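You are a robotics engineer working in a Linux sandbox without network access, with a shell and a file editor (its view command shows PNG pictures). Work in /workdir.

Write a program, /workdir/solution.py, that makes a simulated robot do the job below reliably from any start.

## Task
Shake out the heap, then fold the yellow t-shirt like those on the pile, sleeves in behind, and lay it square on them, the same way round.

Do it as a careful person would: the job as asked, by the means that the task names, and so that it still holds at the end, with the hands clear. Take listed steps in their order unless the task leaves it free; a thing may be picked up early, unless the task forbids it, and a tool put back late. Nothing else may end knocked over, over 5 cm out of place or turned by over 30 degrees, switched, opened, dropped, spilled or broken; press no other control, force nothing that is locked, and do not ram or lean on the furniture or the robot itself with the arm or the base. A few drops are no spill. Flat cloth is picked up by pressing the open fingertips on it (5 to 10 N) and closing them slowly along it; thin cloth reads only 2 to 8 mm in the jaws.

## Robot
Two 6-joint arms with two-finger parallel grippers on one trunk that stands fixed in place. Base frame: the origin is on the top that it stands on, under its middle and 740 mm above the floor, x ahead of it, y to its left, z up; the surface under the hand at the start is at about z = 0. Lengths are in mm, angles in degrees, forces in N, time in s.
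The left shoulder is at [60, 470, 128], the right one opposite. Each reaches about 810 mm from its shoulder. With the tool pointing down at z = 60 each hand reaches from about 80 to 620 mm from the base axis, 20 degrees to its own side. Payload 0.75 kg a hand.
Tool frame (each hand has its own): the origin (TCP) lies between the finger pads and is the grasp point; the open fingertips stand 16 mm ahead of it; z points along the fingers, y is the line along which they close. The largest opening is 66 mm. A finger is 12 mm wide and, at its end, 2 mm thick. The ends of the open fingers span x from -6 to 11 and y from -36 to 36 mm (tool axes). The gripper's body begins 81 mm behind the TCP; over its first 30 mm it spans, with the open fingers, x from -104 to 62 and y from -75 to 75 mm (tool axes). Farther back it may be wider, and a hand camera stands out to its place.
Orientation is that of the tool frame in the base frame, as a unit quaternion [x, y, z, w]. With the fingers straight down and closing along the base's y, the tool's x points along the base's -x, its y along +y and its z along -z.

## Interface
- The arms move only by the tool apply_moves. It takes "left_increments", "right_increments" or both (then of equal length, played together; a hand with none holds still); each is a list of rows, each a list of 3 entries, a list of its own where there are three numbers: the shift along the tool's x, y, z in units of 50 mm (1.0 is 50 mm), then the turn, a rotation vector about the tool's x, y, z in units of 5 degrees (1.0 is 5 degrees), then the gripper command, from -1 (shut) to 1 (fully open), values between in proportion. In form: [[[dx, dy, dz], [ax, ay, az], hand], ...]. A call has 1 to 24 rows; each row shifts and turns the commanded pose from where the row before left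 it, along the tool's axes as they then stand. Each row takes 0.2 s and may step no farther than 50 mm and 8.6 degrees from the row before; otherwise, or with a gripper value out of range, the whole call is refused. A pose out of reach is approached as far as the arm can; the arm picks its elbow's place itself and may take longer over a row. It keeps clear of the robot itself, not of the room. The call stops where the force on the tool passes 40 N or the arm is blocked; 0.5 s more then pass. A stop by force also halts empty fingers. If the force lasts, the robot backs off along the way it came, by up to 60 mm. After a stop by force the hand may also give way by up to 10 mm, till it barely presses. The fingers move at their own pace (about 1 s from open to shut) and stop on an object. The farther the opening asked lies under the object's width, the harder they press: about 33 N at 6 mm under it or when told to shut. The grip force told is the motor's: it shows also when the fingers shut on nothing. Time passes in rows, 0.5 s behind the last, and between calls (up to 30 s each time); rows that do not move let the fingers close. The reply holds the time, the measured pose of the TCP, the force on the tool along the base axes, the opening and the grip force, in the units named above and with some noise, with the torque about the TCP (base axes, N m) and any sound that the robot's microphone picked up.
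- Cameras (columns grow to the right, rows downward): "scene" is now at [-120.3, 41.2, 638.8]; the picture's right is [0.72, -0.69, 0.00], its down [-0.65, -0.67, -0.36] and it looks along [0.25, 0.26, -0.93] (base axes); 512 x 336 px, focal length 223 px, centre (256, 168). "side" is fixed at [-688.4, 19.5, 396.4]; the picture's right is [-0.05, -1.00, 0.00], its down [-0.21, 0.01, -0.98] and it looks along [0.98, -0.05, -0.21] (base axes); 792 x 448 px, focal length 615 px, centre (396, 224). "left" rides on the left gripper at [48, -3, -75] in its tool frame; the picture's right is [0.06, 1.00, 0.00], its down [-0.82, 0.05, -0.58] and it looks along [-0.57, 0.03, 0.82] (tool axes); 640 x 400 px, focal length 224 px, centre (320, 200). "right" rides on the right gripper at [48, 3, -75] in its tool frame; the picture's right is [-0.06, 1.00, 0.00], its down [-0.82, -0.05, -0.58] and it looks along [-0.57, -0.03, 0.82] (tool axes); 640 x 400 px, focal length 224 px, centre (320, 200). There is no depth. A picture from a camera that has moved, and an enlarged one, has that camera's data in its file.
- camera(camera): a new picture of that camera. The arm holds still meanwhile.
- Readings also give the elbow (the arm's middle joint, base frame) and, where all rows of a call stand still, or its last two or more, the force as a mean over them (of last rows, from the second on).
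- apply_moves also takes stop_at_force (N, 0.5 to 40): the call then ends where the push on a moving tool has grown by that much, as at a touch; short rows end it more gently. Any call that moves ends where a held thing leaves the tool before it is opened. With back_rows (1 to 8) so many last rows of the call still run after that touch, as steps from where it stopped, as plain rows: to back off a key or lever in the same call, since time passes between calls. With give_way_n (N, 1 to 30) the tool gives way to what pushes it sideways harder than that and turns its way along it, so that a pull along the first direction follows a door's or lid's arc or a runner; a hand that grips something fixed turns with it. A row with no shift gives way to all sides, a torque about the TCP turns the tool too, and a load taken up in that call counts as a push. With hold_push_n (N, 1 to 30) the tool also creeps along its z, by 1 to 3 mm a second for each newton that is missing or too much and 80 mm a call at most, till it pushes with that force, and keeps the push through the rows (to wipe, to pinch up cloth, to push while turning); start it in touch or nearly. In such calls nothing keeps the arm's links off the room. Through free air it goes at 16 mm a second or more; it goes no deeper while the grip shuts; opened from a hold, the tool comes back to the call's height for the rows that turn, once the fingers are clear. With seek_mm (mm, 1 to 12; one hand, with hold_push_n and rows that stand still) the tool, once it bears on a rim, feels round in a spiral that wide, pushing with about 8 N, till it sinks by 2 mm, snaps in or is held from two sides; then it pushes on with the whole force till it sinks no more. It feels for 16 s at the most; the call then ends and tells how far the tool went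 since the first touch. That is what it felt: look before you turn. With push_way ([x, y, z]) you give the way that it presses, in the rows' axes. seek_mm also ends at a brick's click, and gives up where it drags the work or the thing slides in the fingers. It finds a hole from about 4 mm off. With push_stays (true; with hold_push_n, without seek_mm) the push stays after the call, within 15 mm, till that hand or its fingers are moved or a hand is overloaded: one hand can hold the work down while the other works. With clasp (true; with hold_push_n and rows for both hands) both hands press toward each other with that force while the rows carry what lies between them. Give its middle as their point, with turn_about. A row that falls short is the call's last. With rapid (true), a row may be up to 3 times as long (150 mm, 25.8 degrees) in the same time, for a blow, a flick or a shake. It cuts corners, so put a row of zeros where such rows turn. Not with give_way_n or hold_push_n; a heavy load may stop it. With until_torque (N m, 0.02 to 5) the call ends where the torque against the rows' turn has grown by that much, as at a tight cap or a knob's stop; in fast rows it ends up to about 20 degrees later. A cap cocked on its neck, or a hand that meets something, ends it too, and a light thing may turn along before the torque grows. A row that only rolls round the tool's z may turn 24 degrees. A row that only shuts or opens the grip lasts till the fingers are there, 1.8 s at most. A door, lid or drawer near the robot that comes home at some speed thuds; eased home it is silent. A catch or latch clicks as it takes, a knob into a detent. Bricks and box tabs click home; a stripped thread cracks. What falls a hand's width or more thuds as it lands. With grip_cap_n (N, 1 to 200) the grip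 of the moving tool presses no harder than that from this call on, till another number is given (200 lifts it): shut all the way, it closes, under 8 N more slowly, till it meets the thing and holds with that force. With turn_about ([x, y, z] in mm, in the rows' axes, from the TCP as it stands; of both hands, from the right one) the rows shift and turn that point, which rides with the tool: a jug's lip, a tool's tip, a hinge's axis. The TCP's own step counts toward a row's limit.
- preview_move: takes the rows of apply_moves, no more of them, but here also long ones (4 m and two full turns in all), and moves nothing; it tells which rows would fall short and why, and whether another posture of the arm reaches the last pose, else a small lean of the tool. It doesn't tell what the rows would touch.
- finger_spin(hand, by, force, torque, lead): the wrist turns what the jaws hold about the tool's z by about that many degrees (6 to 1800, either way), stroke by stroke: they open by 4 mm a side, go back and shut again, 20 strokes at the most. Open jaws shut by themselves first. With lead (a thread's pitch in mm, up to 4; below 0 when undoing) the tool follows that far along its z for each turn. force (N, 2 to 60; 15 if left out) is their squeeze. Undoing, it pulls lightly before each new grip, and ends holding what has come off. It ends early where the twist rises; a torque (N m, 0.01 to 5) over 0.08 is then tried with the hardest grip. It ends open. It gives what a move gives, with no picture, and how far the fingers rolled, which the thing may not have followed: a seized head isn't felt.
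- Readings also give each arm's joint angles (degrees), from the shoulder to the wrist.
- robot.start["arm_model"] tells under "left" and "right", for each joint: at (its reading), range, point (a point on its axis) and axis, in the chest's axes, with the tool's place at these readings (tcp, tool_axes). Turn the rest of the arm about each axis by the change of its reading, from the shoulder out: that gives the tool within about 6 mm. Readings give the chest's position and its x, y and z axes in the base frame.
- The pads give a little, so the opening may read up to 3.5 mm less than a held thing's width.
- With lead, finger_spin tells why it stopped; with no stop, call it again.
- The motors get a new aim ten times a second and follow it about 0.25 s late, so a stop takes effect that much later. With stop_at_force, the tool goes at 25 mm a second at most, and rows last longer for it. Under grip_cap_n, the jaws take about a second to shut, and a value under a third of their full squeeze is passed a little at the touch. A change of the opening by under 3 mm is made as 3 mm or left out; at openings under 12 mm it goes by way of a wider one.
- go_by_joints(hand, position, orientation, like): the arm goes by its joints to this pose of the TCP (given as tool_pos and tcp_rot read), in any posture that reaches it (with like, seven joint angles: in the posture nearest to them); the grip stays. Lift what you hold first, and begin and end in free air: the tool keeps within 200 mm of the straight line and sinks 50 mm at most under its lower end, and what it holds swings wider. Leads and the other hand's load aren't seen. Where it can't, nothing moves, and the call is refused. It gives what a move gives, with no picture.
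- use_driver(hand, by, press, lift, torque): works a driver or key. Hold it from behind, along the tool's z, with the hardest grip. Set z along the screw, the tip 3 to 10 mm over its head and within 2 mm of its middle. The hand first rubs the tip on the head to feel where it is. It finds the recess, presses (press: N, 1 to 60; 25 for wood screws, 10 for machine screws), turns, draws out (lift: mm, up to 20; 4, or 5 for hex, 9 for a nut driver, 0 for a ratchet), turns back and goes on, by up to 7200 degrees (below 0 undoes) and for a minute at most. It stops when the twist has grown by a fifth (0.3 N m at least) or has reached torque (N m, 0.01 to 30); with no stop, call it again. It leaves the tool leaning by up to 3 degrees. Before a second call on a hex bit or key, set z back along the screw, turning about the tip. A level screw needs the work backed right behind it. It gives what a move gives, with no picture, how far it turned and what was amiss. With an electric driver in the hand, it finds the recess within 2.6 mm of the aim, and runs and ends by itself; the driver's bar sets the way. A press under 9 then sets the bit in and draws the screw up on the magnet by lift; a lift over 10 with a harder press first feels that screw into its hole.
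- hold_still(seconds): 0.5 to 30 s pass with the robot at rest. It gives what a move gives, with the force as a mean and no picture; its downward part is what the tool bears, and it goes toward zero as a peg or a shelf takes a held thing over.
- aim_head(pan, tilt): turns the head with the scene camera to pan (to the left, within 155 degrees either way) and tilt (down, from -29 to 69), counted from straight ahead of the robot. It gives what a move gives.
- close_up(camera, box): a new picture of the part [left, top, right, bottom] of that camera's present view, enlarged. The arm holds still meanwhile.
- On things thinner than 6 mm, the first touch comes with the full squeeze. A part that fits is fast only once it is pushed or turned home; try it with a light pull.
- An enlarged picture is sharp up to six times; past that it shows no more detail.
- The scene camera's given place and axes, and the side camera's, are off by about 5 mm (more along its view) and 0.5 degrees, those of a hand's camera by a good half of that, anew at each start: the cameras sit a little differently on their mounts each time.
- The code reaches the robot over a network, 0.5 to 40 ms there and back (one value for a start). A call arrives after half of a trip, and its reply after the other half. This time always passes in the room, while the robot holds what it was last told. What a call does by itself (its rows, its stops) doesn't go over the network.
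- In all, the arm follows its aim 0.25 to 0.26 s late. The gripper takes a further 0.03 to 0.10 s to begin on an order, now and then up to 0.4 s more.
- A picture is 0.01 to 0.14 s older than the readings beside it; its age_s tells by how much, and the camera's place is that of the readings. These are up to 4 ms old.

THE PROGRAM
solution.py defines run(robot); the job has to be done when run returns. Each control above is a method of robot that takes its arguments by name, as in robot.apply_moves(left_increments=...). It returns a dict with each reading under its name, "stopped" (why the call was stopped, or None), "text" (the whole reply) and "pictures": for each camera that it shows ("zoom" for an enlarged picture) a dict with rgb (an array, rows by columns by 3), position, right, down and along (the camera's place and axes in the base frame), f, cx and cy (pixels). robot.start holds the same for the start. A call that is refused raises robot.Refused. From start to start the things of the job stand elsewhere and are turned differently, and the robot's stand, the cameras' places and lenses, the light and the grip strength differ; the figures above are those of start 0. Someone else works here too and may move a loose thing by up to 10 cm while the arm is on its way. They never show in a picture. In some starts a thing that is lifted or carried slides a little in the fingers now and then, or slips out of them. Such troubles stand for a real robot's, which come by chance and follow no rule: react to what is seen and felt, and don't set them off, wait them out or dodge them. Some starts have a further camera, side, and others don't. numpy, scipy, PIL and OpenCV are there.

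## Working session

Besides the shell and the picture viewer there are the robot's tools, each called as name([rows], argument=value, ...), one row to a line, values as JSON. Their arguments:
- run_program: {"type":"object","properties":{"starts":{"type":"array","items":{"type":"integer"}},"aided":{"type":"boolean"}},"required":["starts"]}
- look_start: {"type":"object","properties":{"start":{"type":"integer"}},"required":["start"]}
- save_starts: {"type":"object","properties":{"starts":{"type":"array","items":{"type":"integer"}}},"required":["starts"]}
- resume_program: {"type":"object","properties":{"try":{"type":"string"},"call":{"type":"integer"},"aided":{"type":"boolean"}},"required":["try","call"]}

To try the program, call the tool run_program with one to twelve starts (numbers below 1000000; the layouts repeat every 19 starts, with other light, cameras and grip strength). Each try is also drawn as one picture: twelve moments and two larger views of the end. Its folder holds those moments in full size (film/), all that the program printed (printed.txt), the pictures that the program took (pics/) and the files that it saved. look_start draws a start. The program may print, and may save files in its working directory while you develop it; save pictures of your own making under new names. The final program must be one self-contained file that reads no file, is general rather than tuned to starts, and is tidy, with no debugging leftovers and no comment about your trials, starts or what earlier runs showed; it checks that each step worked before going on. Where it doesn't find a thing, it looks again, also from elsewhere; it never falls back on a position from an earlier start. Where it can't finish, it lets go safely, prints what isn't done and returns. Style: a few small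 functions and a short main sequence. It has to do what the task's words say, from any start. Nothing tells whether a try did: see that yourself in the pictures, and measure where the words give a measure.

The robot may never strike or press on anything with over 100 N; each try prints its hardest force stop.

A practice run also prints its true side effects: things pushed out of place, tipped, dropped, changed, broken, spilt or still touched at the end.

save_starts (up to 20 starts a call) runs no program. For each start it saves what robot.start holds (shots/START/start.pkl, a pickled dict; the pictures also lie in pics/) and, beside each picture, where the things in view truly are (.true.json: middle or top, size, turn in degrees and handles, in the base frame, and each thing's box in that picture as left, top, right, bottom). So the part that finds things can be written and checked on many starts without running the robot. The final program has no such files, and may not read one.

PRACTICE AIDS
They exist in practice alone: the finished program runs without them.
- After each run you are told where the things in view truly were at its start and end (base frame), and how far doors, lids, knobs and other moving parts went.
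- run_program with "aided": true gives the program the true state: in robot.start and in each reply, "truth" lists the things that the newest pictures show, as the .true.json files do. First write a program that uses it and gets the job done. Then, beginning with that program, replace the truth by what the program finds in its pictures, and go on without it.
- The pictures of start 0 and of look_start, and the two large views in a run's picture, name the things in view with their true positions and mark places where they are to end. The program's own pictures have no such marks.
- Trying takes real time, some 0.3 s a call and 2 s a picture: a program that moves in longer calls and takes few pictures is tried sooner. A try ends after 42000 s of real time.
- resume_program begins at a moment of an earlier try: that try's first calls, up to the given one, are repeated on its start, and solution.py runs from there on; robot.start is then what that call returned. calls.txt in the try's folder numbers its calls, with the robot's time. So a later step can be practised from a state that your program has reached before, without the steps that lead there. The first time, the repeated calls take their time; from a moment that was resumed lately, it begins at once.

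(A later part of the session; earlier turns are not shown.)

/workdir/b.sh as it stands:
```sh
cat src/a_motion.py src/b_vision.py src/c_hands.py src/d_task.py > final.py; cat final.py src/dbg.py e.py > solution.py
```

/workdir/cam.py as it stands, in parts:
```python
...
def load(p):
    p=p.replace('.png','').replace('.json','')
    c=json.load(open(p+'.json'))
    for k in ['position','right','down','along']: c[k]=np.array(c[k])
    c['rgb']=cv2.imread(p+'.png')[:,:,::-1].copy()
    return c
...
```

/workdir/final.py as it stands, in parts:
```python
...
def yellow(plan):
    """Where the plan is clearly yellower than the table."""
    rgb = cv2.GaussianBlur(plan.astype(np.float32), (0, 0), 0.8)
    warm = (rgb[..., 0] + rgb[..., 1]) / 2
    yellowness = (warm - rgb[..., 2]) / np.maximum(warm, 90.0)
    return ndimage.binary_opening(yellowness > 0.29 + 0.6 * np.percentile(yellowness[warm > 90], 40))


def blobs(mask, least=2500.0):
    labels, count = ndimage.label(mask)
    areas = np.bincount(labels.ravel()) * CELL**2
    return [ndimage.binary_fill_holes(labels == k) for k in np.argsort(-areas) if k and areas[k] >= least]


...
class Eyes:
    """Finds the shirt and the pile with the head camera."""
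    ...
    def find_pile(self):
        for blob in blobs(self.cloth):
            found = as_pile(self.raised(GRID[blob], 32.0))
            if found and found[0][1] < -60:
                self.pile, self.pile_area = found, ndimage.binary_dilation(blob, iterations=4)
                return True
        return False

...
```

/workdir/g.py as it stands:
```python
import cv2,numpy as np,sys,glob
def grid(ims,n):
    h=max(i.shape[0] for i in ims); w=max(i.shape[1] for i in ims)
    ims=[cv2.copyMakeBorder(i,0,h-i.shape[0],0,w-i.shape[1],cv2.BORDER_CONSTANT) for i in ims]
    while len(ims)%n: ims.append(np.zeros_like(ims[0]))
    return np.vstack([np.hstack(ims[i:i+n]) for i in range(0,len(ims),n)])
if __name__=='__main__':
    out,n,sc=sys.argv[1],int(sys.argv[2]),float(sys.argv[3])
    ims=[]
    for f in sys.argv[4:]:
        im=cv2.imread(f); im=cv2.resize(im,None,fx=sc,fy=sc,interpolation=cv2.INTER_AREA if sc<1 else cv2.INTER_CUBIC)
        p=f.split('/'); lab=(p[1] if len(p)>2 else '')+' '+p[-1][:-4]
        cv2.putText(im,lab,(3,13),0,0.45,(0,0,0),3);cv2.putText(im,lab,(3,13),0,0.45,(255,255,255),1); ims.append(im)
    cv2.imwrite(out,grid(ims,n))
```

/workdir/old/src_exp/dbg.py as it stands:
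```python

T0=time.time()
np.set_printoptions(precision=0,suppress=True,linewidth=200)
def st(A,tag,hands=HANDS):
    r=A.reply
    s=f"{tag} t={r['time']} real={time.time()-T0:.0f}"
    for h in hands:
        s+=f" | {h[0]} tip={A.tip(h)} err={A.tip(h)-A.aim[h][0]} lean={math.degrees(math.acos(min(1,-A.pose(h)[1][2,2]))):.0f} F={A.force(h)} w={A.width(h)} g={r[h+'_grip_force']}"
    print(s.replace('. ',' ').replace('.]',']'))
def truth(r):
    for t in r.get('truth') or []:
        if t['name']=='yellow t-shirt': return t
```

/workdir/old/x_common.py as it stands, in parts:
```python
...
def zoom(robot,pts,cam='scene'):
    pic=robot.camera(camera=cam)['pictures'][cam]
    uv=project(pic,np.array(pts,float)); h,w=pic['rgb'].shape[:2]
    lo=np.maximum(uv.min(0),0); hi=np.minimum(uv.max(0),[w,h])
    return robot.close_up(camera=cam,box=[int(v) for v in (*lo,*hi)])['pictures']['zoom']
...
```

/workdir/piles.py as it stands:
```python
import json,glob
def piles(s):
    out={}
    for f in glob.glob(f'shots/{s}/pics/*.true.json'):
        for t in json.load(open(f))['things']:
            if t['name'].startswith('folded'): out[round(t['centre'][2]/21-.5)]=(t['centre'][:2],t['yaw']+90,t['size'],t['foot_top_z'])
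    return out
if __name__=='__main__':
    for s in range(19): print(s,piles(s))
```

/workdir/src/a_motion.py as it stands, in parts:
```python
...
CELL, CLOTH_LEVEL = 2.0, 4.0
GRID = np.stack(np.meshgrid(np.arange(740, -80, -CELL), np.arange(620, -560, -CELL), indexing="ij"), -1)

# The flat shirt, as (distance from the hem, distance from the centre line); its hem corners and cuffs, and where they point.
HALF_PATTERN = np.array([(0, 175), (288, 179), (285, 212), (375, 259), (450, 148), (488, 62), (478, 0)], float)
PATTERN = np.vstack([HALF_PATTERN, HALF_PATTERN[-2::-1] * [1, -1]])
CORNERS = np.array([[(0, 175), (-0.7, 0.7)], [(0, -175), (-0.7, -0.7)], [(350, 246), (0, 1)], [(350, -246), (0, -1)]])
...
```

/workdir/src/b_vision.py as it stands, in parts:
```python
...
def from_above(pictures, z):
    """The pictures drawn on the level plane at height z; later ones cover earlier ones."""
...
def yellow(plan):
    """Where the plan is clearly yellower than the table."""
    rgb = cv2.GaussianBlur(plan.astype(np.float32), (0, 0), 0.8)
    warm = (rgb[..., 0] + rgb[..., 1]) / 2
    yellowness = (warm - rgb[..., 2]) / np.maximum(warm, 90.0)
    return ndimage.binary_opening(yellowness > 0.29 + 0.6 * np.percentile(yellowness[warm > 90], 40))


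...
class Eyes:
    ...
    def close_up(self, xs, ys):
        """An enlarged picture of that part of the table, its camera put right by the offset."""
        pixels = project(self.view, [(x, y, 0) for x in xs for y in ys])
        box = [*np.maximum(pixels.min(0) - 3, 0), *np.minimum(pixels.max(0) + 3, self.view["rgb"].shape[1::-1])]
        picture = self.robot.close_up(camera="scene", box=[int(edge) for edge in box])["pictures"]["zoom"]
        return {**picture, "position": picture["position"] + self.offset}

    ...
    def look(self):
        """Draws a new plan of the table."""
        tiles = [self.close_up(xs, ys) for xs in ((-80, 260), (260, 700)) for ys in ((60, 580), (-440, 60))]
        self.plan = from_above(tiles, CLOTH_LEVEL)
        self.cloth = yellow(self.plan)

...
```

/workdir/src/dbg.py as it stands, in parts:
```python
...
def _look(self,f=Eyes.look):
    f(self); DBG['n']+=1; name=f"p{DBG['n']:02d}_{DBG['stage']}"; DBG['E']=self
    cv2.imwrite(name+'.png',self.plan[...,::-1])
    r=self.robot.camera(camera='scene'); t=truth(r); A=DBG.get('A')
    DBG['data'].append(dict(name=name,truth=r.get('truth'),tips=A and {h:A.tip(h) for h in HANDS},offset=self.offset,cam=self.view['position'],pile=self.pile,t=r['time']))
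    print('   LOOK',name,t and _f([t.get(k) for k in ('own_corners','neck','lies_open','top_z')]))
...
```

run_program(starts=[0,1,2,3,4,5,7,8,9,11,17,18], aided=true)

```text
start 0: the program ran to its end; ended at 5 s after 9 calls; force stops 0; side effects: none; picture: runs/018_start0/film.png
truly, at the start (base frame, mm): yellow t-shirt middle [129.0, 162.0, 36.0], its own corners (two of the hem, then the upper outer ends) [[56.0, 166.0, 3.0], [141.0, 183.0, 20.0], [145.0, 61.0, 1.0], [75.0, 239.0, 1.0]], the middle of its top edge [221.0, 114.0, 3.0], 17% lying open; folded yellow t-shirt middle [76.0, -247.0, 31.0], turned -95.0 degrees; folded yellow t-shirt middle [85.0, -249.0, 10.0], turned -97.0 degrees
truly, at the end (base frame, mm): yellow t-shirt middle [129.0, 162.0, 36.0], its own corners (two of the hem, then the upper outer ends) [[56.0, 166.0, 3.0], [141.0, 183.0, 20.0], [145.0, 61.0, 1.0], [75.0, 239.0, 1.0]], the middle of its top edge [221.0, 114.0, 3.0], 17% lying open; folded yellow t-shirt middle [76.0, -247.0, 31.0], turned -95.0 degrees; folded yellow t-shirt middle [85.0, -249.0, 10.0], turned -97.0 degrees
                                                                         ~^^^^^^^^
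KeyError: 'time'

start 1: the program ran to its end; ended at 4 s after 9 calls; force stops 0; side effects: none; picture: runs/018_start1/film.png
truly, at the start (base frame, mm): yellow t-shirt middle [79.0, 212.0, 36.0], its own corners (two of the hem, then the upper outer ends) [[6.0, 216.0, 3.0], [91.0, 233.0, 20.0], [95.0, 111.0, 1.0], [25.0, 289.0, 1.0]], the middle of its top edge [171.0, 164.0, 3.0], 17% lying open; folded yellow t-shirt middle [97.0, -203.0, 31.0], turned -73.0 degrees; folded yellow t-shirt middle [106.0, -190.0, 10.0], turned -76.0 degrees
truly, at the end (base frame, mm): yellow t-shirt middle [79.0, 212.0, 36.0], its own corners (two of the hem, then the upper outer ends) [[6.0, 216.0, 3.0], [91.0, 233.0, 20.0], [95.0, 111.0, 1.0], [25.0, 289.0, 1.0]], the middle of its top edge [171.0, 164.0, 3.0], 17% lying open; folded yellow t-shirt middle [97.0, -203.0, 31.0], turned -73.0 degrees; folded yellow t-shirt middle [106.0, -190.0, 10.0], turned -76.0 degrees
                                                                         ~^^^^^^^^
KeyError: 'time'

start 2: the program ran to its end; ended at 4 s after 9 calls; force stops 0; side effects: none; picture: runs/018_start2/film.png
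truly, at the start (base frame, mm): yellow t-shirt middle [129.0, 162.0, 36.0], its own corners (two of the hem, then the upper outer ends) [[56.0, 166.0, 3.0], [141.0, 183.0, 20.0], [145.0, 61.0, 1.0], [75.0, 239.0, 1.0]], the middle of its top edge [221.0, 114.0, 3.0], 17% lying open; folded yellow t-shirt middle [236.0, -209.0, 31.0], turned -103.0 degrees; folded yellow t-shirt middle [246.0, -212.0, 10.0], turned -105.0 degrees
truly, at the end (base frame, mm): yellow t-shirt middle [129.0, 162.0, 36.0], its own corners (two of the hem, then the upper outer ends) [[56.0, 166.0, 3.0], [141.0, 183.0, 20.0], [145.0, 61.0, 1.0], [75.0, 239.0, 1.0]], the middle of its top edge [221.0, 114.0, 3.0], 17% lying open; folded yellow t-shirt middle [236.0, -209.0, 31.0], turned -103.0 degrees; folded yellow t-shirt middle [246.0, -212.0, 10.0], turned -105.0 degrees
                                                                         ~^^^^^^^^
KeyError: 'time'

start 3: the program ran to its end; ended at 4 s after 9 calls; force stops 0; side effects: none; picture: runs/018_start3/film.png
truly, at the start (base frame, mm): yellow t-shirt middle [129.0, 162.0, 36.0], its own corners (two of the hem, then the upper outer ends) [[56.0, 166.0, 3.0], [141.0, 183.0, 20.0], [145.0, 61.0, 1.0], [75.0, 239.0, 1.0]], the middle of its top edge [221.0, 114.0, 3.0], 17% lying open; folded yellow t-shirt middle [105.0, -199.0, 31.0], turned -101.0 degrees; folded yellow t-shirt middle [114.0, -203.0, 10.0], turned -103.0 degrees
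truly, at the end (base frame, mm): yellow t-shirt middle [129.0, 162.0, 36.0], its own corners (two of the hem, then the upper outer ends) [[56.0, 166.0, 3.0], [141.0, 183.0, 20.0], [145.0, 61.0, 1.0], [75.0, 239.0, 1.0]], the middle of its top edge [221.0, 114.0, 3.0], 17% lying open; folded yellow t-shirt middle [105.0, -199.0, 31.0], turned -101.0 degrees; folded yellow t-shirt middle [114.0, -203.0, 10.0], turned -103.0 degrees
                                                                         ~^^^^^^^^
KeyError: 'time'

start 4: the program ran to its end; ended at 4 s after 9 calls; force stops 0; side effects: none; picture: runs/018_start4/film.png
truly, at the start (base frame, mm): yellow t-shirt middle [121.0, 148.0, 36.0], its own corners (two of the hem, then the upper outer ends) [[194.0, 144.0, 3.0], [109.0, 127.0, 20.0], [105.0, 249.0, 1.0], [175.0, 71.0, 1.0]], the middle of its top edge [29.0, 196.0, 3.0], 17% lying open; folded yellow t-shirt middle [161.0, -214.0, 31.0], turned -104.0 degrees; folded yellow t-shirt middle [171.0, -216.0, 10.0], turned -107.0 degrees
truly, at the end (base frame, mm): yellow t-shirt middle [121.0, 148.0, 36.0], its own corners (two of the hem, then the upper outer ends) [[194.0, 144.0, 3.0], [109.0, 127.0, 20.0], [105.0, 249.0, 1.0], [175.0, 71.0, 1.0]], the middle of its top edge [29.0, 196.0, 3.0], 17% lying open; folded yellow t-shirt middle [161.0, -214.0, 31.0], turned -104.0 degrees; folded yellow t-shirt middle [171.0, -216.0, 10.0], turned -107.0 degrees
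                                                                         ~^^^^^^^^
KeyError: 'time'

start 5: the program ran to its end; ended at 4 s after 9 calls; force stops 0; side effects: none; picture: runs/018_start5/film.png
truly, at the start (base frame, mm): yellow t-shirt middle [129.0, 162.0, 36.0], its own corners (two of the hem, then the upper outer ends) [[56.0, 166.0, 3.0], [141.0, 183.0, 20.0], [145.0, 61.0, 1.0], [75.0, 239.0, 1.0]], the middle of its top edge [221.0, 114.0, 3.0], 17% lying open; folded yellow t-shirt middle [178.0, -237.0, 31.0], turned -83.0 degrees; folded yellow t-shirt middle [190.0, -228.0, 10.0], turned -86.0 degrees
truly, at the end (base frame, mm): yellow t-shirt middle [129.0, 162.0, 36.0], its own corners (two of the hem, then the upper outer ends) [[56.0, 166.0, 3.0], [141.0, 183.0, 20.0], [145.0, 61.0, 1.0], [75.0, 239.0, 1.0]], the middle of its top edge [221.0, 114.0, 3.0], 17% lying open; folded yellow t-shirt middle [178.0, -237.0, 31.0], turned -83.0 degrees; folded yellow t-shirt middle [190.0, -228.0, 10.0], turned -86.0 degrees
                                                                         ~^^^^^^^^
KeyError: 'time'

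start 7: the program ran to its end; ended at 4 s after 9 calls; force stops 0; side effects: none; picture: runs/018_start7/film.png
truly, at the start (base frame, mm): yellow t-shirt middle [121.0, 148.0, 36.0], its own corners (two of the hem, then the upper outer ends) [[194.0, 144.0, 3.0], [109.0, 127.0, 20.0], [105.0, 249.0, 1.0], [175.0, 71.0, 1.0]], the middle of its top edge [29.0, 196.0, 3.0], 17% lying open; folded yellow t-shirt middle [134.0, -231.0, 31.0], turned -116.0 degrees; folded yellow t-shirt middle [144.0, -226.0, 10.0], turned -118.0 degrees
truly, at the end (base frame, mm): yellow t-shirt middle [121.0, 148.0, 36.0], its own corners (two of the hem, then the upper outer ends) [[194.0, 144.0, 3.0], [109.0, 127.0, 20.0], [105.0, 249.0, 1.0], [175.0, 71.0, 1.0]], the middle of its top edge [29.0, 196.0, 3.0], 17% lying open; folded yellow t-shirt middle [134.0, -231.0, 31.0], turned -116.0 degrees; folded yellow t-shirt middle [144.0, -226.0, 10.0], turned -118.0 degrees
                                                                         ~^^^^^^^^
KeyError: 'time'

start 8: the program ran to its end; ended at 4 s after 9 calls; force stops 0; side effects: none; picture: runs/018_start8/film.png
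truly, at the start (base frame, mm): yellow t-shirt middle [121.0, 148.0, 36.0], its own corners (two of the hem, then the upper outer ends) [[194.0, 144.0, 3.0], [109.0, 127.0, 20.0], [105.0, 249.0, 1.0], [175.0, 71.0, 1.0]], the middle of its top edge [29.0, 196.0, 3.0], 17% lying open; folded yellow t-shirt middle [179.0, -234.0, 31.0], turned -79.0 degrees; folded yellow t-shirt middle [190.0, -221.0, 10.0], turned -81.0 degrees
truly, at the end (base frame, mm): yellow t-shirt middle [121.0, 148.0, 36.0], its own corners (two of the hem, then the upper outer ends) [[194.0, 144.0, 3.0], [109.0, 127.0, 20.0], [105.0, 249.0, 1.0], [175.0, 71.0, 1.0]], the middle of its top edge [29.0, 196.0, 3.0], 17% lying open; folded yellow t-shirt middle [179.0, -234.0, 31.0], turned -79.0 degrees; folded yellow t-shirt middle [190.0, -221.0, 10.0], turned -81.0 degrees
                                                                         ~^^^^^^^^
KeyError: 'time'

start 9: the program ran to its end; ended at 4 s after 9 calls; force stops 0; side effects: none; picture: runs/018_start9/film.png
truly, at the start (base frame, mm): yellow t-shirt middle [121.0, 148.0, 36.0], its own corners (two of the hem, then the upper outer ends) [[194.0, 144.0, 3.0], [109.0, 127.0, 20.0], [105.0, 249.0, 1.0], [175.0, 71.0, 1.0]], the middle of its top edge [29.0, 196.0, 3.0], 17% lying open; folded yellow t-shirt middle [183.0, -229.0, 31.0], turned -95.0 degrees; folded yellow t-shirt middle [192.0, -230.0, 10.0], turned -97.0 degrees
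truly, at the end (base frame, mm): yellow t-shirt middle [121.0, 148.0, 36.0], its own corners (two of the hem, then the upper outer ends) [[194.0, 144.0, 3.0], [109.0, 127.0, 20.0], [105.0, 249.0, 1.0], [175.0, 71.0, 1.0]], the middle of its top edge [29.0, 196.0, 3.0], 17% lying open; folded yellow t-shirt middle [183.0, -229.0, 31.0], turned -95.0 degrees; folded yellow t-shirt middle [192.0, -230.0, 10.0], turned -97.0 degrees
                                                                         ~^^^^^^^^
KeyError: 'time'

start 11: the program ran to its end; ended at 4 s after 9 calls; force stops 0; side effects: none; picture: runs/018_start11/film.png
truly, at the start (base frame, mm): yellow t-shirt middle [71.0, 198.0, 36.0], its own corners (two of the hem, then the upper outer ends) [[144.0, 194.0, 3.0], [59.0, 177.0, 20.0], [55.0, 299.0, 1.0], [125.0, 121.0, 1.0]], the middle of its top edge [-21.0, 246.0, 3.0], 17% lying open
truly, at the end (base frame, mm): yellow t-shirt middle [71.0, 198.0, 36.0], its own corners (two of the hem, then the upper outer ends) [[144.0, 194.0, 3.0], [59.0, 177.0, 20.0], [55.0, 299.0, 1.0], [125.0, 121.0, 1.0]], the middle of its top edge [-21.0, 246.0, 3.0], 17% lying open; folded yellow t-shirt middle [56.0, -199.0, 31.0], turned -75.0 degrees; folded yellow t-shirt middle [66.0, -186.0, 10.0], turned -78.0 degrees
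                                                                         ~^^^^^^^^
KeyError: 'time'

start 17: the program ran to its end; ended at 4 s after 9 calls; force stops 0; side effects: none; picture: runs/018_start17/film.png
truly, at the start (base frame, mm): yellow t-shirt middle [129.0, 112.0, 36.0], its own corners (two of the hem, then the upper outer ends) [[56.0, 116.0, 3.0], [141.0, 133.0, 20.0], [145.0, 11.0, 1.0], [75.0, 189.0, 1.0]], the middle of its top edge [221.0, 64.0, 3.0], 17% lying open; folded yellow t-shirt middle [188.0, -246.0, 31.0], turned -62.0 degrees; folded yellow t-shirt middle [188.0, -244.0, 10.0], turned -62.0 degrees
truly, at the end (base frame, mm): yellow t-shirt middle [129.0, 112.0, 36.0], its own corners (two of the hem, then the upper outer ends) [[56.0, 116.0, 3.0], [141.0, 133.0, 20.0], [145.0, 11.0, 1.0], [75.0, 189.0, 1.0]], the middle of its top edge [221.0, 64.0, 3.0], 17% lying open; folded yellow t-shirt middle [188.0, -246.0, 31.0], turned -62.0 degrees; folded yellow t-shirt middle [188.0, -244.0, 10.0], turned -62.0 degrees
                                                                         ~^^^^^^^^
KeyError: 'time'

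start 18: the program ran to its end; ended at 4 s after 9 calls; force stops 0; side effects: none; picture: runs/018_start18/film.png
truly, at the start (base frame, mm): yellow t-shirt middle [121.0, 148.0, 36.0], its own corners (two of the hem, then the upper outer ends) [[194.0, 144.0, 3.0], [109.0, 127.0, 20.0], [105.0, 249.0, 1.0], [175.0, 71.0, 1.0]], the middle of its top edge [29.0, 196.0, 3.0], 17% lying open; folded yellow t-shirt middle [248.0, -218.0, 31.0], turned -100.0 degrees; folded yellow t-shirt middle [258.0, -222.0, 10.0], turned -103.0 degrees
truly, at the end (base frame, mm): yellow t-shirt middle [121.0, 148.0, 36.0], its own corners (two of the hem, then the upper outer ends) [[194.0, 144.0, 3.0], [109.0, 127.0, 20.0], [105.0, 249.0, 1.0], [175.0, 71.0, 1.0]], the middle of its top edge [29.0, 196.0, 3.0], 17% lying open; folded yellow t-shirt middle [248.0, -218.0, 31.0], turned -100.0 degrees; folded yellow t-shirt middle [258.0, -222.0, 10.0], turned -103.0 degrees
                                                                         ~^^^^^^^^
KeyError: 'time'
```

```bash
cd /workdir && sed -i "s/,t=r\['time'\]))/))/" src/dbg.py && sh b.sh && cat > /tmp/k.py <<'EOF'
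import sys,glob,json; sys.path.insert(0,'/workdir')
from final import *
from piles import piles
from g import grid
ims=[]
for s in (0,1,2,3,4,5,7,8,9,11,17,18):
    pl=cv2.imread(f'runs/018_start{s}/p01_calibrate.png')[...,::-1].copy()
    E=Eyes.__new__(Eyes); E.view={'position':np.array(json.load(open(sorted(glob.glob(f'runs/018_start{s}/pics/*zoom.json'))[0]))['position'])}; E.offset=np.zeros(3); E.cloth=yellow(pl); E.pile=None
    E.find_pile(); t=piles(s).get(1,([56,-199],15))
    print(s,E.view['position'],E.pile and ((E.pile[0]-t[0]).round(),round(E.pile[1]-t[1],1)),[b.sum()*4 for b in blobs(E.cloth,100)])
    im=pl[...,::-1].copy(); im[E.cloth&~ndimage.binary_erosion(E.cloth)]=(255,0,0); ims.append(cv2.resize(im,None,fx=.7,fy=.7,interpolation=cv2.INTER_AREA))
cv2.imwrite('v/a.png',grid(ims,4))
EOF
python3 /tmp/k.py
```

```text
0 [-95.2   0.  645. ] (array([3., 4.]), 0.9) [np.int64(51452), np.int64(29524)]
1 [-95.2   0.  645.1] (array([8., 4.]), 0.1) [np.int64(53124), np.int64(30268)]
2 [-9.52e+01 -1.00e-01  6.45e+02] (array([ 6., -1.]), 0.9) [np.int64(52540), np.int64(30768)]
3 [-95.3  -0.  644.9] (array([ 2., -3.]), 1.1) [np.int64(50540), np.int64(28472)]
4 [-9.52e+01 -1.00e-01  6.45e+02] (array([7., 0.]), 1.0) [np.int64(50644), np.int64(30140)]
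5 [-95.3   0.  644.9] (array([13.,  0.]), 0.3) [np.int64(52684), np.int64(29716)]
7 [-95.3   0.  645.1] (array([ 5., -2.]), 1.2) [np.int64(46680), np.int64(31456)]
8 [-9.510e+01  1.000e-01  6.451e+02] (array([  6., -11.]), 1.1) [np.int64(53668), np.int64(30756)]
9 [-9.520e+01  1.000e-01  6.451e+02] (array([0., 1.]), 1.9) [np.int64(51196), np.int64(30424)]
11 [-9.510e+01  1.000e-01  6.451e+02] (array([8., 7.]), -0.0) [np.int64(51768), np.int64(31640)]
17 [-95.3  -0.  644.9] (array([9., 1.]), -0.0) [np.int64(52792), np.int64(29140)]
18 [-95.3   0.  645. ] (array([0., 3.]), -0.1) [np.int64(50332), np.int64(31784)]
```

View /workdir/v/a.png

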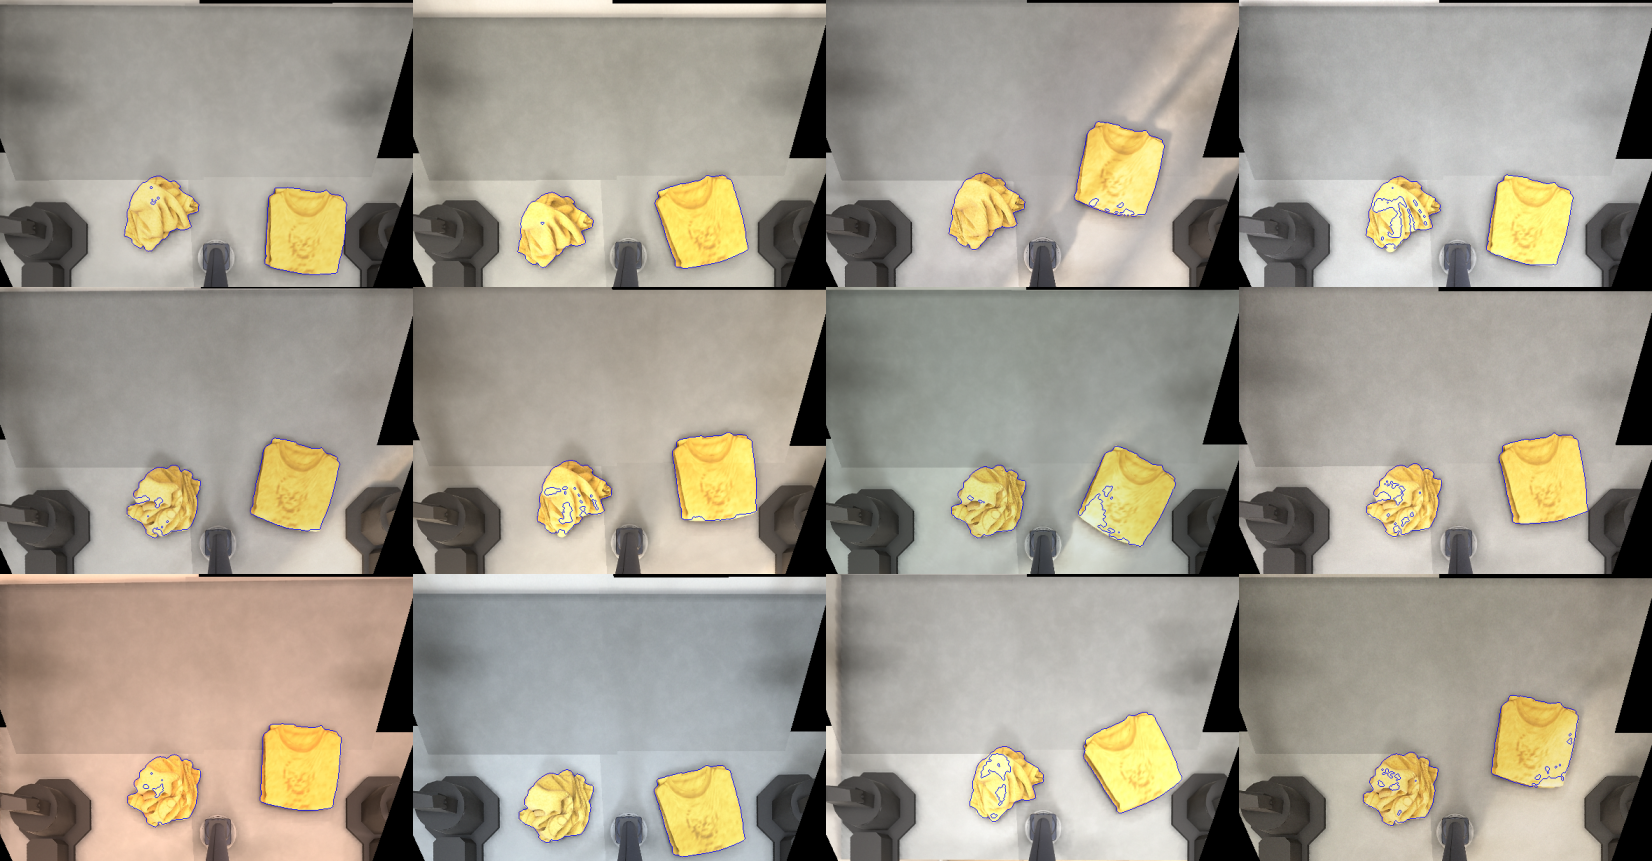

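```bash
cd /workdir && cat > /tmp/l.py <<'EOF'
import sys; sys.path.insert(0,'/workdir')
from final import *
np.set_printoptions(precision=2,suppress=True)
for s in (0,1,2,3,4,5,7,8,9,11,17,18):
    pl=cv2.imread(f'runs/018_start{s}/p01_calibrate.png')[...,::-1].copy()
    rgb=cv2.GaussianBlur(pl.astype(np.float32),(0,0),.8); warm=rgb[...,:2].mean(2); y=(warm-rgb[...,2])/np.maximum(warm,90)
    y2=(rgb[...,:2].min(2)-rgb[...,2])/np.maximum(warm,90)
    m=np.zeros(y.shape,np.uint8)
    for b in blobs(yellow(pl)): cv2.fillConvexPoly(m,cv2.convexHull(np.argwhere(b)[:,::-1].astype(np.int32)),1)
    pile=np.zeros(y.shape,np.uint8); cv2.fillConvexPoly(pile,cv2.convexHull(np.argwhere(blobs(yellow(pl))[0])[:,::-1].astype(np.int32)),1)
    c=ndimage.binary_erosion(pile|blobs(yellow(pl))[1],iterations=6); t=~ndimage.binary_dilation(m,iterations=4)&(warm>90)
    print(s,'table',np.percentile(y[t],[40,99,99.95]),'bright',np.percentile(warm[t],99.5).round(),np.percentile(y[t&(warm>np.percentile(warm[t],97))],99.5).round(2),'cloth',np.percentile(y[c],[0.1,2,50]),'warm of pale',np.percentile(warm[c&(y<np.percentile(y[c],3))],[1,50]).round(),'| y2',np.percentile(y2[t],[40,99.95]),np.percentile(y2[c],[0.1,2,50]))
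EOF
python3 /tmp/l.py
```

```text
0 table [0.05 0.08 0.09] bright 208.0 0.05 cloth [0.32 0.36 0.52] warm of pale [237. 239.] | y2 [0.04 0.07] [0.29 0.33 0.47]
1 table [0.08 0.11 0.11] bright 250.0 0.1 cloth [0.35 0.39 0.58] warm of pale [248. 254.] | y2 [0.07 0.09] [0.35 0.39 0.52]
2 table [0.03 0.12 0.14] bright 230.0 0.09 cloth [0.25 0.35 0.49] warm of pale [249. 251.] | y2 [0.02 0.09] [0.24 0.33 0.43]
3 table [0.   0.03 0.04] bright 236.0 0.04 cloth [0.19 0.24 0.49] warm of pale [252. 254.] | y2 [0.   0.03] [0.19 0.24 0.47]
4 table [0.04 0.14 0.21] bright 223.0 0.11 cloth [0.29 0.35 0.56] warm of pale [225. 234.] | y2 [0.03 0.13] [0.27 0.33 0.48]
5 table [0.1  0.15 0.22] bright 231.0 0.15 cloth [0.29 0.34 0.56] warm of pale [250. 254.] | y2 [0.07 0.15] [0.29 0.33 0.5 ]
7 table [0.02 0.06 0.1 ] bright 216.0 0.08 cloth [0.09 0.24 0.51] warm of pale [232. 233.] | y2 [0.01 0.08] [0.07 0.23 0.46]
8 table [0.05 0.08 0.09] bright 224.0 0.06 cloth [0.3  0.33 0.53] warm of pale [246. 251.] | y2 [0.04 0.07] [0.29 0.32 0.47]
9 table [0.2  0.23 0.26] bright 237.0 0.25 cloth [0.37 0.42 0.59] warm of pale [236. 249.] | y2 [0.11 0.15] [0.35 0.39 0.51]
11 table [-0.05  0.    0.02] bright 238.0 0.0 cloth [0.31 0.35 0.52] warm of pale [226. 253.] | y2 [-0.07  0.02] [0.29 0.34 0.48]
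17 table [0.03 0.1  0.19] bright 241.0 0.11 cloth [0.21 0.27 0.47] warm of pale [254. 255.] | y2 [0.02 0.13] [0.21 0.27 0.45]
18 table [0.1  0.14 0.16] bright 220.0 0.19 cloth [0.31 0.35 0.55] warm of pale [231. 235.] | y2 [0.08 0.13] [0.28 0.32 0.47]
```

```bash
cd /workdir && python3 - <<'EOF'
v=open('src/b_vision.py').read()
v=v.replace('''    warm = (rgb[..., 0] + rgb[..., 1]) / 2
''','''    warm = rgb[..., :2].min(2)
''').replace('0.29 + 0.6 * np','0.19 + 0.7 * np')
v=v.replace('''        tiles = [self.close_up(xs, ys) for xs in ((-80, 260), (260, 700)) for ys in ((60, 580), (-440, 60))]
        self.plan = from_above(tiles, CLOTH_LEVEL)
''','''        self.plan = from_above([self.close_up(xs, ys) for xs, ys in TILES], CLOTH_LEVEL)
''')
open('src/b_vision.py','w').write(v)
s=open('src/a_motion.py').read()
s=s.replace('''indexing="ij"), -1)
''','''indexing="ij"), -1)
# The parts of the table, as x and y ranges, that the plan is put together from.
TILES = [((-80, 700), (-560, 620)), ((200, 680), (-380, 20)), ((-80, 260), (-380, 20)), ((-20, 260), (-20, 380)),
         ((230, 680), (-20, 420))]
''',1)
open('src/a_motion.py','w').write(s)
EOF
sh b.sh; timeout 300 python3 mock2.py 7; tail -2 /tmp/mk/log.txt; grep '!!' /tmp/mk/log.txt | cut -c1-120;  for p in 0 17 18 13; do timeout 300 python3 mock2.py $p; echo $p; grep -E '!! [^j]|Mishap|Starting' /tmp/mk/log.txt | cut -c1-120; done
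```

```text
  = overhang 11
The shirt lies folded on the pile.
  !! jump right [429. -70. 521.] [51. -1. 68. -9. 30.  7.] [ 44.   1.  70.  23.  24. -22.]
  !! jump right [450. -71. 519.] [ 44.   1.  70.  23.  24. -22.] [ 38.   4.  69.  58.  26. -54.]
  !! jump left [482. 288. 519.] [-23. -23.  97. -15.  14.  16.] [-26. -17.  91.  26.  15. -23.]
0
17
18
13
```

run_program(starts=[0,1,2,3,4,5,7,8,9,11,17,18], aided=true)

```text
start 0: the program ran to its end; ended at 233 s after 174 calls; force stops 0; side effects: class tee is still touched; picture: runs/019_start0/film.png
truly, at the start (base frame, mm): yellow t-shirt middle [129.0, 162.0, 36.0], its own corners (two of the hem, then the upper outer ends) [[56.0, 166.0, 3.0], [141.0, 183.0, 20.0], [145.0, 61.0, 1.0], [75.0, 239.0, 1.0]], the middle of its top edge [221.0, 114.0, 3.0], 17% lying open; folded yellow t-shirt middle [76.0, -247.0, 31.0], turned -95.0 degrees; folded yellow t-shirt middle [85.0, -249.0, 10.0], turned -97.0 degrees
truly, at the end (base frame, mm): yellow t-shirt middle [319.0, 198.0, 17.0], its own corners (two of the hem, then the upper outer ends) [[292.0, 97.0, 34.0], [205.0, 15.0, 2.0], [142.0, 123.0, 13.0], [540.0, 395.0, 44.0]], the middle of its top edge [360.0, 192.0, 31.0], 38% lying open; folded yellow t-shirt middle [76.0, -247.0, 31.0], turned -95.0 degrees; folded yellow t-shirt middle [85.0, -249.0, 10.0], turned -97.0 degrees
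G['limit']: raise TimeUp()
                                        ^^^^^^^^^^^^^^
<run_path>.TimeUp

start 1: the program ran to its end; ended at 119 s after 119 calls; force stops 0; side effects: none; picture: runs/019_start1/film.png
truly, at the start (base frame, mm): yellow t-shirt middle [79.0, 212.0, 36.0], its own corners (two of the hem, then the upper outer ends) [[6.0, 216.0, 3.0], [91.0, 233.0, 20.0], [95.0, 111.0, 1.0], [25.0, 289.0, 1.0]], the middle of its top edge [171.0, 164.0, 3.0], 17% lying open; folded yellow t-shirt middle [97.0, -203.0, 31.0], turned -73.0 degrees; folded yellow t-shirt middle [106.0, -190.0, 10.0], turned -76.0 degrees
truly, at the end (base frame, mm): yellow t-shirt middle [532.0, 128.0, 6.0], its own corners (two of the hem, then the upper outer ends) [[667.0, 408.0, 20.0], [428.0, 191.0, 22.0], [631.0, -160.0, 11.0], [335.0, 274.0, 1.0]], the middle of its top edge [401.0, -4.0, 2.0], 64% lying open; folded yellow t-shirt middle [97.0, -203.0, 31.0], turned -73.0 degrees; folded yellow t-shirt middle [106.0, -190.0, 10.0], turned -76.0 degrees

start 2: the program ran to its end; ended at 222 s after 190 calls; force stops 0; side effects: none; picture: runs/019_start2/film.png
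truly, at the start (base frame, mm): yellow t-shirt middle [129.0, 162.0, 36.0], its own corners (two of the hem, then the upper outer ends) [[56.0, 166.0, 3.0], [141.0, 183.0, 20.0], [145.0, 61.0, 1.0], [75.0, 239.0, 1.0]], the middle of its top edge [221.0, 114.0, 3.0], 17% lying open; folded yellow t-shirt middle [236.0, -209.0, 31.0], turned -103.0 degrees; folded yellow t-shirt middle [246.0, -212.0, 10.0], turned -105.0 degrees
truly, at the end (base frame, mm): yellow t-shirt middle [502.0, 151.0, 6.0], its own corners (two of the hem, then the upper outer ends) [[301.0, 329.0, 2.0], [274.0, -2.0, 5.0], [594.0, -113.0, 13.0], [534.0, 393.0, 20.0]], the middle of its top edge [511.0, 152.0, 6.0], 70% lying open; folded yellow t-shirt middle [236.0, -209.0, 31.0], turned -103.0 degrees; folded yellow t-shirt middle [246.0, -212.0, 10.0], turned -105.0 degrees

start 3: the program ran to its end; ended at 234 s after 161 calls; force stops 2, the hardest at 54 N; side effects: none; picture: runs/019_start3/film.png
truly, at the start (base frame, mm): yellow t-shirt middle [129.0, 162.0, 36.0], its own corners (two of the hem, then the upper outer ends) [[56.0, 166.0, 3.0], [141.0, 183.0, 20.0], [145.0, 61.0, 1.0], [75.0, 239.0, 1.0]], the middle of its top edge [221.0, 114.0, 3.0], 17% lying open; folded yellow t-shirt middle [105.0, -199.0, 31.0], turned -101.0 degrees; folded yellow t-shirt middle [114.0, -203.0, 10.0], turned -103.0 degrees
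truly, at the end (base frame, mm): yellow t-shirt middle [323.0, 156.0, 6.0], its own corners (two of the hem, then the upper outer ends) [[108.0, 297.0, 2.0], [94.0, -24.0, 6.0], [454.0, -45.0, 1.0], [370.0, 310.0, 1.0]], the middle of its top edge [538.0, 180.0, 2.0], 86% lying open; folded yellow t-shirt middle [105.0, -199.0, 31.0], turned -101.0 degrees; folded yellow t-shirt middle [114.0, -203.0, 10.0], turned -103.0 degrees; chin layer middle [277.0, -171.0, -303.0], turned -90.0 degrees; eye layer middle [277.0, 101.0, -303.0], turned -90.0 degrees; skull plinth middle [367.0, -35.0, -308.0], turned -90.0 degrees; brow layer middle [273.0, -289.0, -303.0], turned -90.0 degrees; dome layer middle [243.0, 219.0, -304.0], turned -90.0 degrees
truly, parts that move: brown card box right front ear turns from 90 (shut) to 0 (open) degrees: -0 at the start, -0 to -0 on the way, -0 at the end; brown card box front wall turns from 90 (shut) to 0 (open) degrees: -0 at the start, -0 to -0 on the way, -0 at the end; brown card box wall top turns from 90 (shut) to 0 (open) degrees: -0 at the start, -0 to -0 on the way, -0 at the end; brown card box inner wall turns from 90 (shut) to 0 (open) degrees: 0 at the start, 0 to 0 on the way, 0 at the end; brown card box left front ear turns from 90 (shut) to 0 (open) degrees: -0 at the start, -0 to -0 on the way, -0 at the end
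G['limit']: raise TimeUp()
                                        ^^^^^^^^^^^^^^
<run_path>.TimeUp

start 4: the program ran to its end; ended at 230 s after 170 calls; force stops 0; side effects: class tee is still touched; picture: runs/019_start4/film.png
truly, at the start (base frame, mm): yellow t-shirt middle [121.0, 148.0, 36.0], its own corners (two of the hem, then the upper outer ends) [[194.0, 144.0, 3.0], [109.0, 127.0, 20.0], [105.0, 249.0, 1.0], [175.0, 71.0, 1.0]], the middle of its top edge [29.0, 196.0, 3.0], 17% lying open; folded yellow t-shirt middle [161.0, -214.0, 31.0], turned -104.0 degrees; folded yellow t-shirt middle [171.0, -216.0, 10.0], turned -107.0 degrees
truly, at the end (base frame, mm): yellow t-shirt middle [473.0, 153.0, 5.0], its own corners (two of the hem, then the upper outer ends) [[228.0, -7.0, 13.0], [280.0, 280.0, 8.0], [583.0, 393.0, 19.0], [596.0, -114.0, 16.0]], the middle of its top edge [495.0, 148.0, 6.0], 75% lying open; folded yellow t-shirt middle [171.0, -216.0, 10.0], turned -107.0 degrees; folded yellow t-shirt middle [161.0, -214.0, 31.0], turned -104.0 degrees
G['limit']: raise TimeUp()
                                        ^^^^^^^^^^^^^^
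<run_path>.TimeUp

start 5: the program ran to its end; ended at 231 s after 174 calls; force stops 1, the hardest at 44 N; side effects: class tee is still touched; picture: runs/019_start5/film.png
truly, at the start (base frame, mm): yellow t-shirt middle [129.0, 162.0, 36.0], its own corners (two of the hem, then the upper outer ends) [[56.0, 166.0, 3.0], [141.0, 183.0, 20.0], [145.0, 61.0, 1.0], [75.0, 239.0, 1.0]], the middle of its top edge [221.0, 114.0, 3.0], 17% lying open; folded yellow t-shirt middle [178.0, -237.0, 31.0], turned -83.0 degrees; folded yellow t-shirt middle [190.0, -228.0, 10.0], turned -86.0 degrees
truly, at the end (base frame, mm): yellow t-shirt middle [486.0, 159.0, 6.0], its own corners (two of the hem, then the upper outer ends) [[270.0, 335.0, 4.0], [271.0, -5.0, 14.0], [590.0, -98.0, 14.0], [563.0, 406.0, 1.0]], the middle of its top edge [478.0, 140.0, 6.0], 70% lying open; folded yellow t-shirt middle [190.0, -228.0, 10.0], turned -86.0 degrees; folded yellow t-shirt middle [178.0, -237.0, 31.0], turned -83.0 degrees
G['limit']: raise TimeUp()
                                        ^^^^^^^^^^^^^^
<run_path>.TimeUp

start 7: the program ran to its end; ended at 233 s after 160 calls; force stops 0; side effects: none; picture: runs/019_start7/film.png
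truly, at the start (base frame, mm): yellow t-shirt middle [121.0, 148.0, 36.0], its own corners (two of the hem, then the upper outer ends) [[194.0, 144.0, 3.0], [109.0, 127.0, 20.0], [105.0, 249.0, 1.0], [175.0, 71.0, 1.0]], the middle of its top edge [29.0, 196.0, 3.0], 17% lying open; folded yellow t-shirt middle [134.0, -231.0, 31.0], turned -116.0 degrees; folded yellow t-shirt middle [144.0, -226.0, 10.0], turned -118.0 degrees
truly, at the end (base frame, mm): yellow t-shirt middle [181.0, 159.0, 8.0], its own corners (two of the hem, then the upper outer ends) [[356.0, 365.0, 2.0], [440.0, 19.0, 8.0], [88.0, -63.0, 29.0], [39.0, 293.0, 13.0]], the middle of its top edge [165.0, 164.0, 15.0], 66% lying open; folded yellow t-shirt middle [134.0, -231.0, 31.0], turned -116.0 degrees; folded yellow t-shirt middle [144.0, -226.0, 10.0], turned -118.0 degrees
G['limit']: raise TimeUp()
                                        ^^^^^^^^^^^^^^
<run_path>.TimeUp

start 8: the program ran to its end; ended at 233 s after 164 calls; force stops 1, the hardest at 44 N; side effects: class tee is still touched; picture: runs/019_start8/film.png
truly, at the start (base frame, mm): yellow t-shirt middle [121.0, 148.0, 36.0], its own corners (two of the hem, then the upper outer ends) [[194.0, 144.0, 3.0], [109.0, 127.0, 20.0], [105.0, 249.0, 1.0], [175.0, 71.0, 1.0]], the middle of its top edge [29.0, 196.0, 3.0], 17% lying open; folded yellow t-shirt middle [179.0, -234.0, 31.0], turned -79.0 degrees; folded yellow t-shirt middle [190.0, -221.0, 10.0], turned -81.0 degrees
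truly, at the end (base frame, mm): yellow t-shirt middle [164.0, 76.0, 167.0], its own corners (two of the hem, then the upper outer ends) [[191.0, 66.0, 489.0], [261.0, 87.0, 167.0], [149.0, 53.0, 1.0], [173.0, 53.0, 82.0]], the middle of its top edge [173.0, 56.0, 4.0], 8% lying open; folded yellow t-shirt middle [179.0, -234.0, 31.0], turned -79.0 degrees; folded yellow t-shirt middle [190.0, -221.0, 10.0], turned -81.0 degrees
truly, parts that move: brown card box right back ear turns from 90 (shut) to 0 (open) degrees: 0 at the start, 0 to 0 on the way, 0 at the end; brown card box right side turns from 90 (shut) to 0 (open) degrees: 0 at the start, 0 to 0 on the way, 0 at the end; brown card box right front ear turns from 90 (shut) to 0 (open) degrees: -0 at the start, -0 to -0 on the way, -0 at the end; brown card box back wall turns from 90 (shut) to 0 (open) degrees: -0 at the start, -0 to -0 on the way, -0 at the end; brown card box left back ear turns from 90 (shut) to 0 (open) degrees: 0 at the start, 0 to 0 on the way, 0 at the end; brown card box left side turns from 90 (shut) to 0 (open) degrees: 0 at the start, 0 to 0 on the way, 0 at the end; brown card box front wall turns from 90 (shut) to 0 (open) degrees: -0 at the start, -0 to -0 on the way, -0 at the end
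G['limit']: raise TimeUp()
                                        ^^^^^^^^^^^^^^
<run_path>.TimeUp

start 9: the program ran to its end; ended at 234 s after 166 calls; force stops 0; side effects: class tee is still touched; picture: runs/019_start9/film.png
truly, at the start (base frame, mm): yellow t-shirt middle [121.0, 148.0, 36.0], its own corners (two of the hem, then the upper outer ends) [[194.0, 144.0, 3.0], [109.0, 127.0, 20.0], [105.0, 249.0, 1.0], [175.0, 71.0, 1.0]], the middle of its top edge [29.0, 196.0, 3.0], 17% lying open; folded yellow t-shirt middle [183.0, -229.0, 31.0], turned -95.0 degrees; folded yellow t-shirt middle [192.0, -230.0, 10.0], turned -97.0 degrees
truly, at the end (base frame, mm): yellow t-shirt middle [300.0, 186.0, 228.0], its own corners (two of the hem, then the upper outer ends) [[170.0, 51.0, 467.0], [404.0, 313.0, 448.0], [405.0, 325.0, 81.0], [190.0, 44.0, 74.0]], the middle of its top edge [300.0, 189.0, 12.0], 11% lying open
G['limit']: raise TimeUp()
                                        ^^^^^^^^^^^^^^
<run_path>.TimeUp

start 11: the program ran to its end; ended at 118 s after 119 calls; force stops 0; side effects: none; picture: runs/019_start11/film.png
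truly, at the start (base frame, mm): yellow t-shirt middle [71.0, 198.0, 36.0], its own corners (two of the hem, then the upper outer ends) [[144.0, 194.0, 3.0], [59.0, 177.0, 20.0], [55.0, 299.0, 1.0], [125.0, 121.0, 1.0]], the middle of its top edge [-21.0, 246.0, 3.0], 17% lying open
truly, at the end (base frame, mm): yellow t-shirt middle [528.0, 124.0, 7.0], its own corners (two of the hem, then the upper outer ends) [[650.0, 394.0, 18.0], [424.0, 190.0, 17.0], [626.0, -146.0, 26.0], [323.0, 260.0, 6.0]], the middle of its top edge [405.0, -14.0, 2.0], 62% lying open; folded yellow t-shirt middle [56.0, -199.0, 31.0], turned -75.0 degrees; folded yellow t-shirt middle [66.0, -186.0, 10.0], turned -78.0 degrees

start 17: the program ran to its end; ended at 233 s after 169 calls; force stops 0; side effects: class tee is still touched; picture: runs/019_start17/film.png
truly, at the start (base frame, mm): yellow t-shirt middle [129.0, 112.0, 36.0], its own corners (two of the hem, then the upper outer ends) [[56.0, 116.0, 3.0], [141.0, 133.0, 20.0], [145.0, 11.0, 1.0], [75.0, 189.0, 1.0]], the middle of its top edge [221.0, 64.0, 3.0], 17% lying open; folded yellow t-shirt middle [188.0, -246.0, 31.0], turned -62.0 degrees; folded yellow t-shirt middle [188.0, -244.0, 10.0], turned -62.0 degrees
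truly, at the end (base frame, mm): yellow t-shirt middle [397.0, 239.0, 92.0], its own corners (two of the hem, then the upper outer ends) [[145.0, 168.0, 6.0], [146.0, 194.0, 138.0], [525.0, 262.0, 65.0], [516.0, 89.0, 7.0]], the middle of its top edge [610.0, 294.0, 116.0], 34% lying open
G['limit']: raise TimeUp()
                                        ^^^^^^^^^^^^^^
<run_path>.TimeUp

start 18: the program ran to its end; ended at 230 s after 169 calls; force stops 0; side effects: class tee is still touched; picture: runs/019_start18/film.png
truly, at the start (base frame, mm): yellow t-shirt middle [121.0, 148.0, 36.0], its own corners (two of the hem, then the upper outer ends) [[194.0, 144.0, 3.0], [109.0, 127.0, 20.0], [105.0, 249.0, 1.0], [175.0, 71.0, 1.0]], the middle of its top edge [29.0, 196.0, 3.0], 17% lying open; folded yellow t-shirt middle [248.0, -218.0, 31.0], turned -100.0 degrees; folded yellow t-shirt middle [258.0, -222.0, 10.0], turned -103.0 degrees
truly, at the end (base frame, mm): yellow t-shirt middle [488.0, 132.0, 6.0], its own corners (two of the hem, then the upper outer ends) [[259.0, 287.0, 2.0], [264.0, -48.0, 12.0], [591.0, -120.0, 12.0], [597.0, 400.0, 13.0]], the middle of its top edge [499.0, 141.0, 12.0], 72% lying open; folded yellow t-shirt middle [258.0, -222.0, 10.0], turned -103.0 degrees; folded yellow t-shirt middle [248.0, -218.0, 31.0], turned -100.0 degrees
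G['limit']: raise TimeUp()
                                        ^^^^^^^^^^^^^^
<run_path>.TimeUp
```

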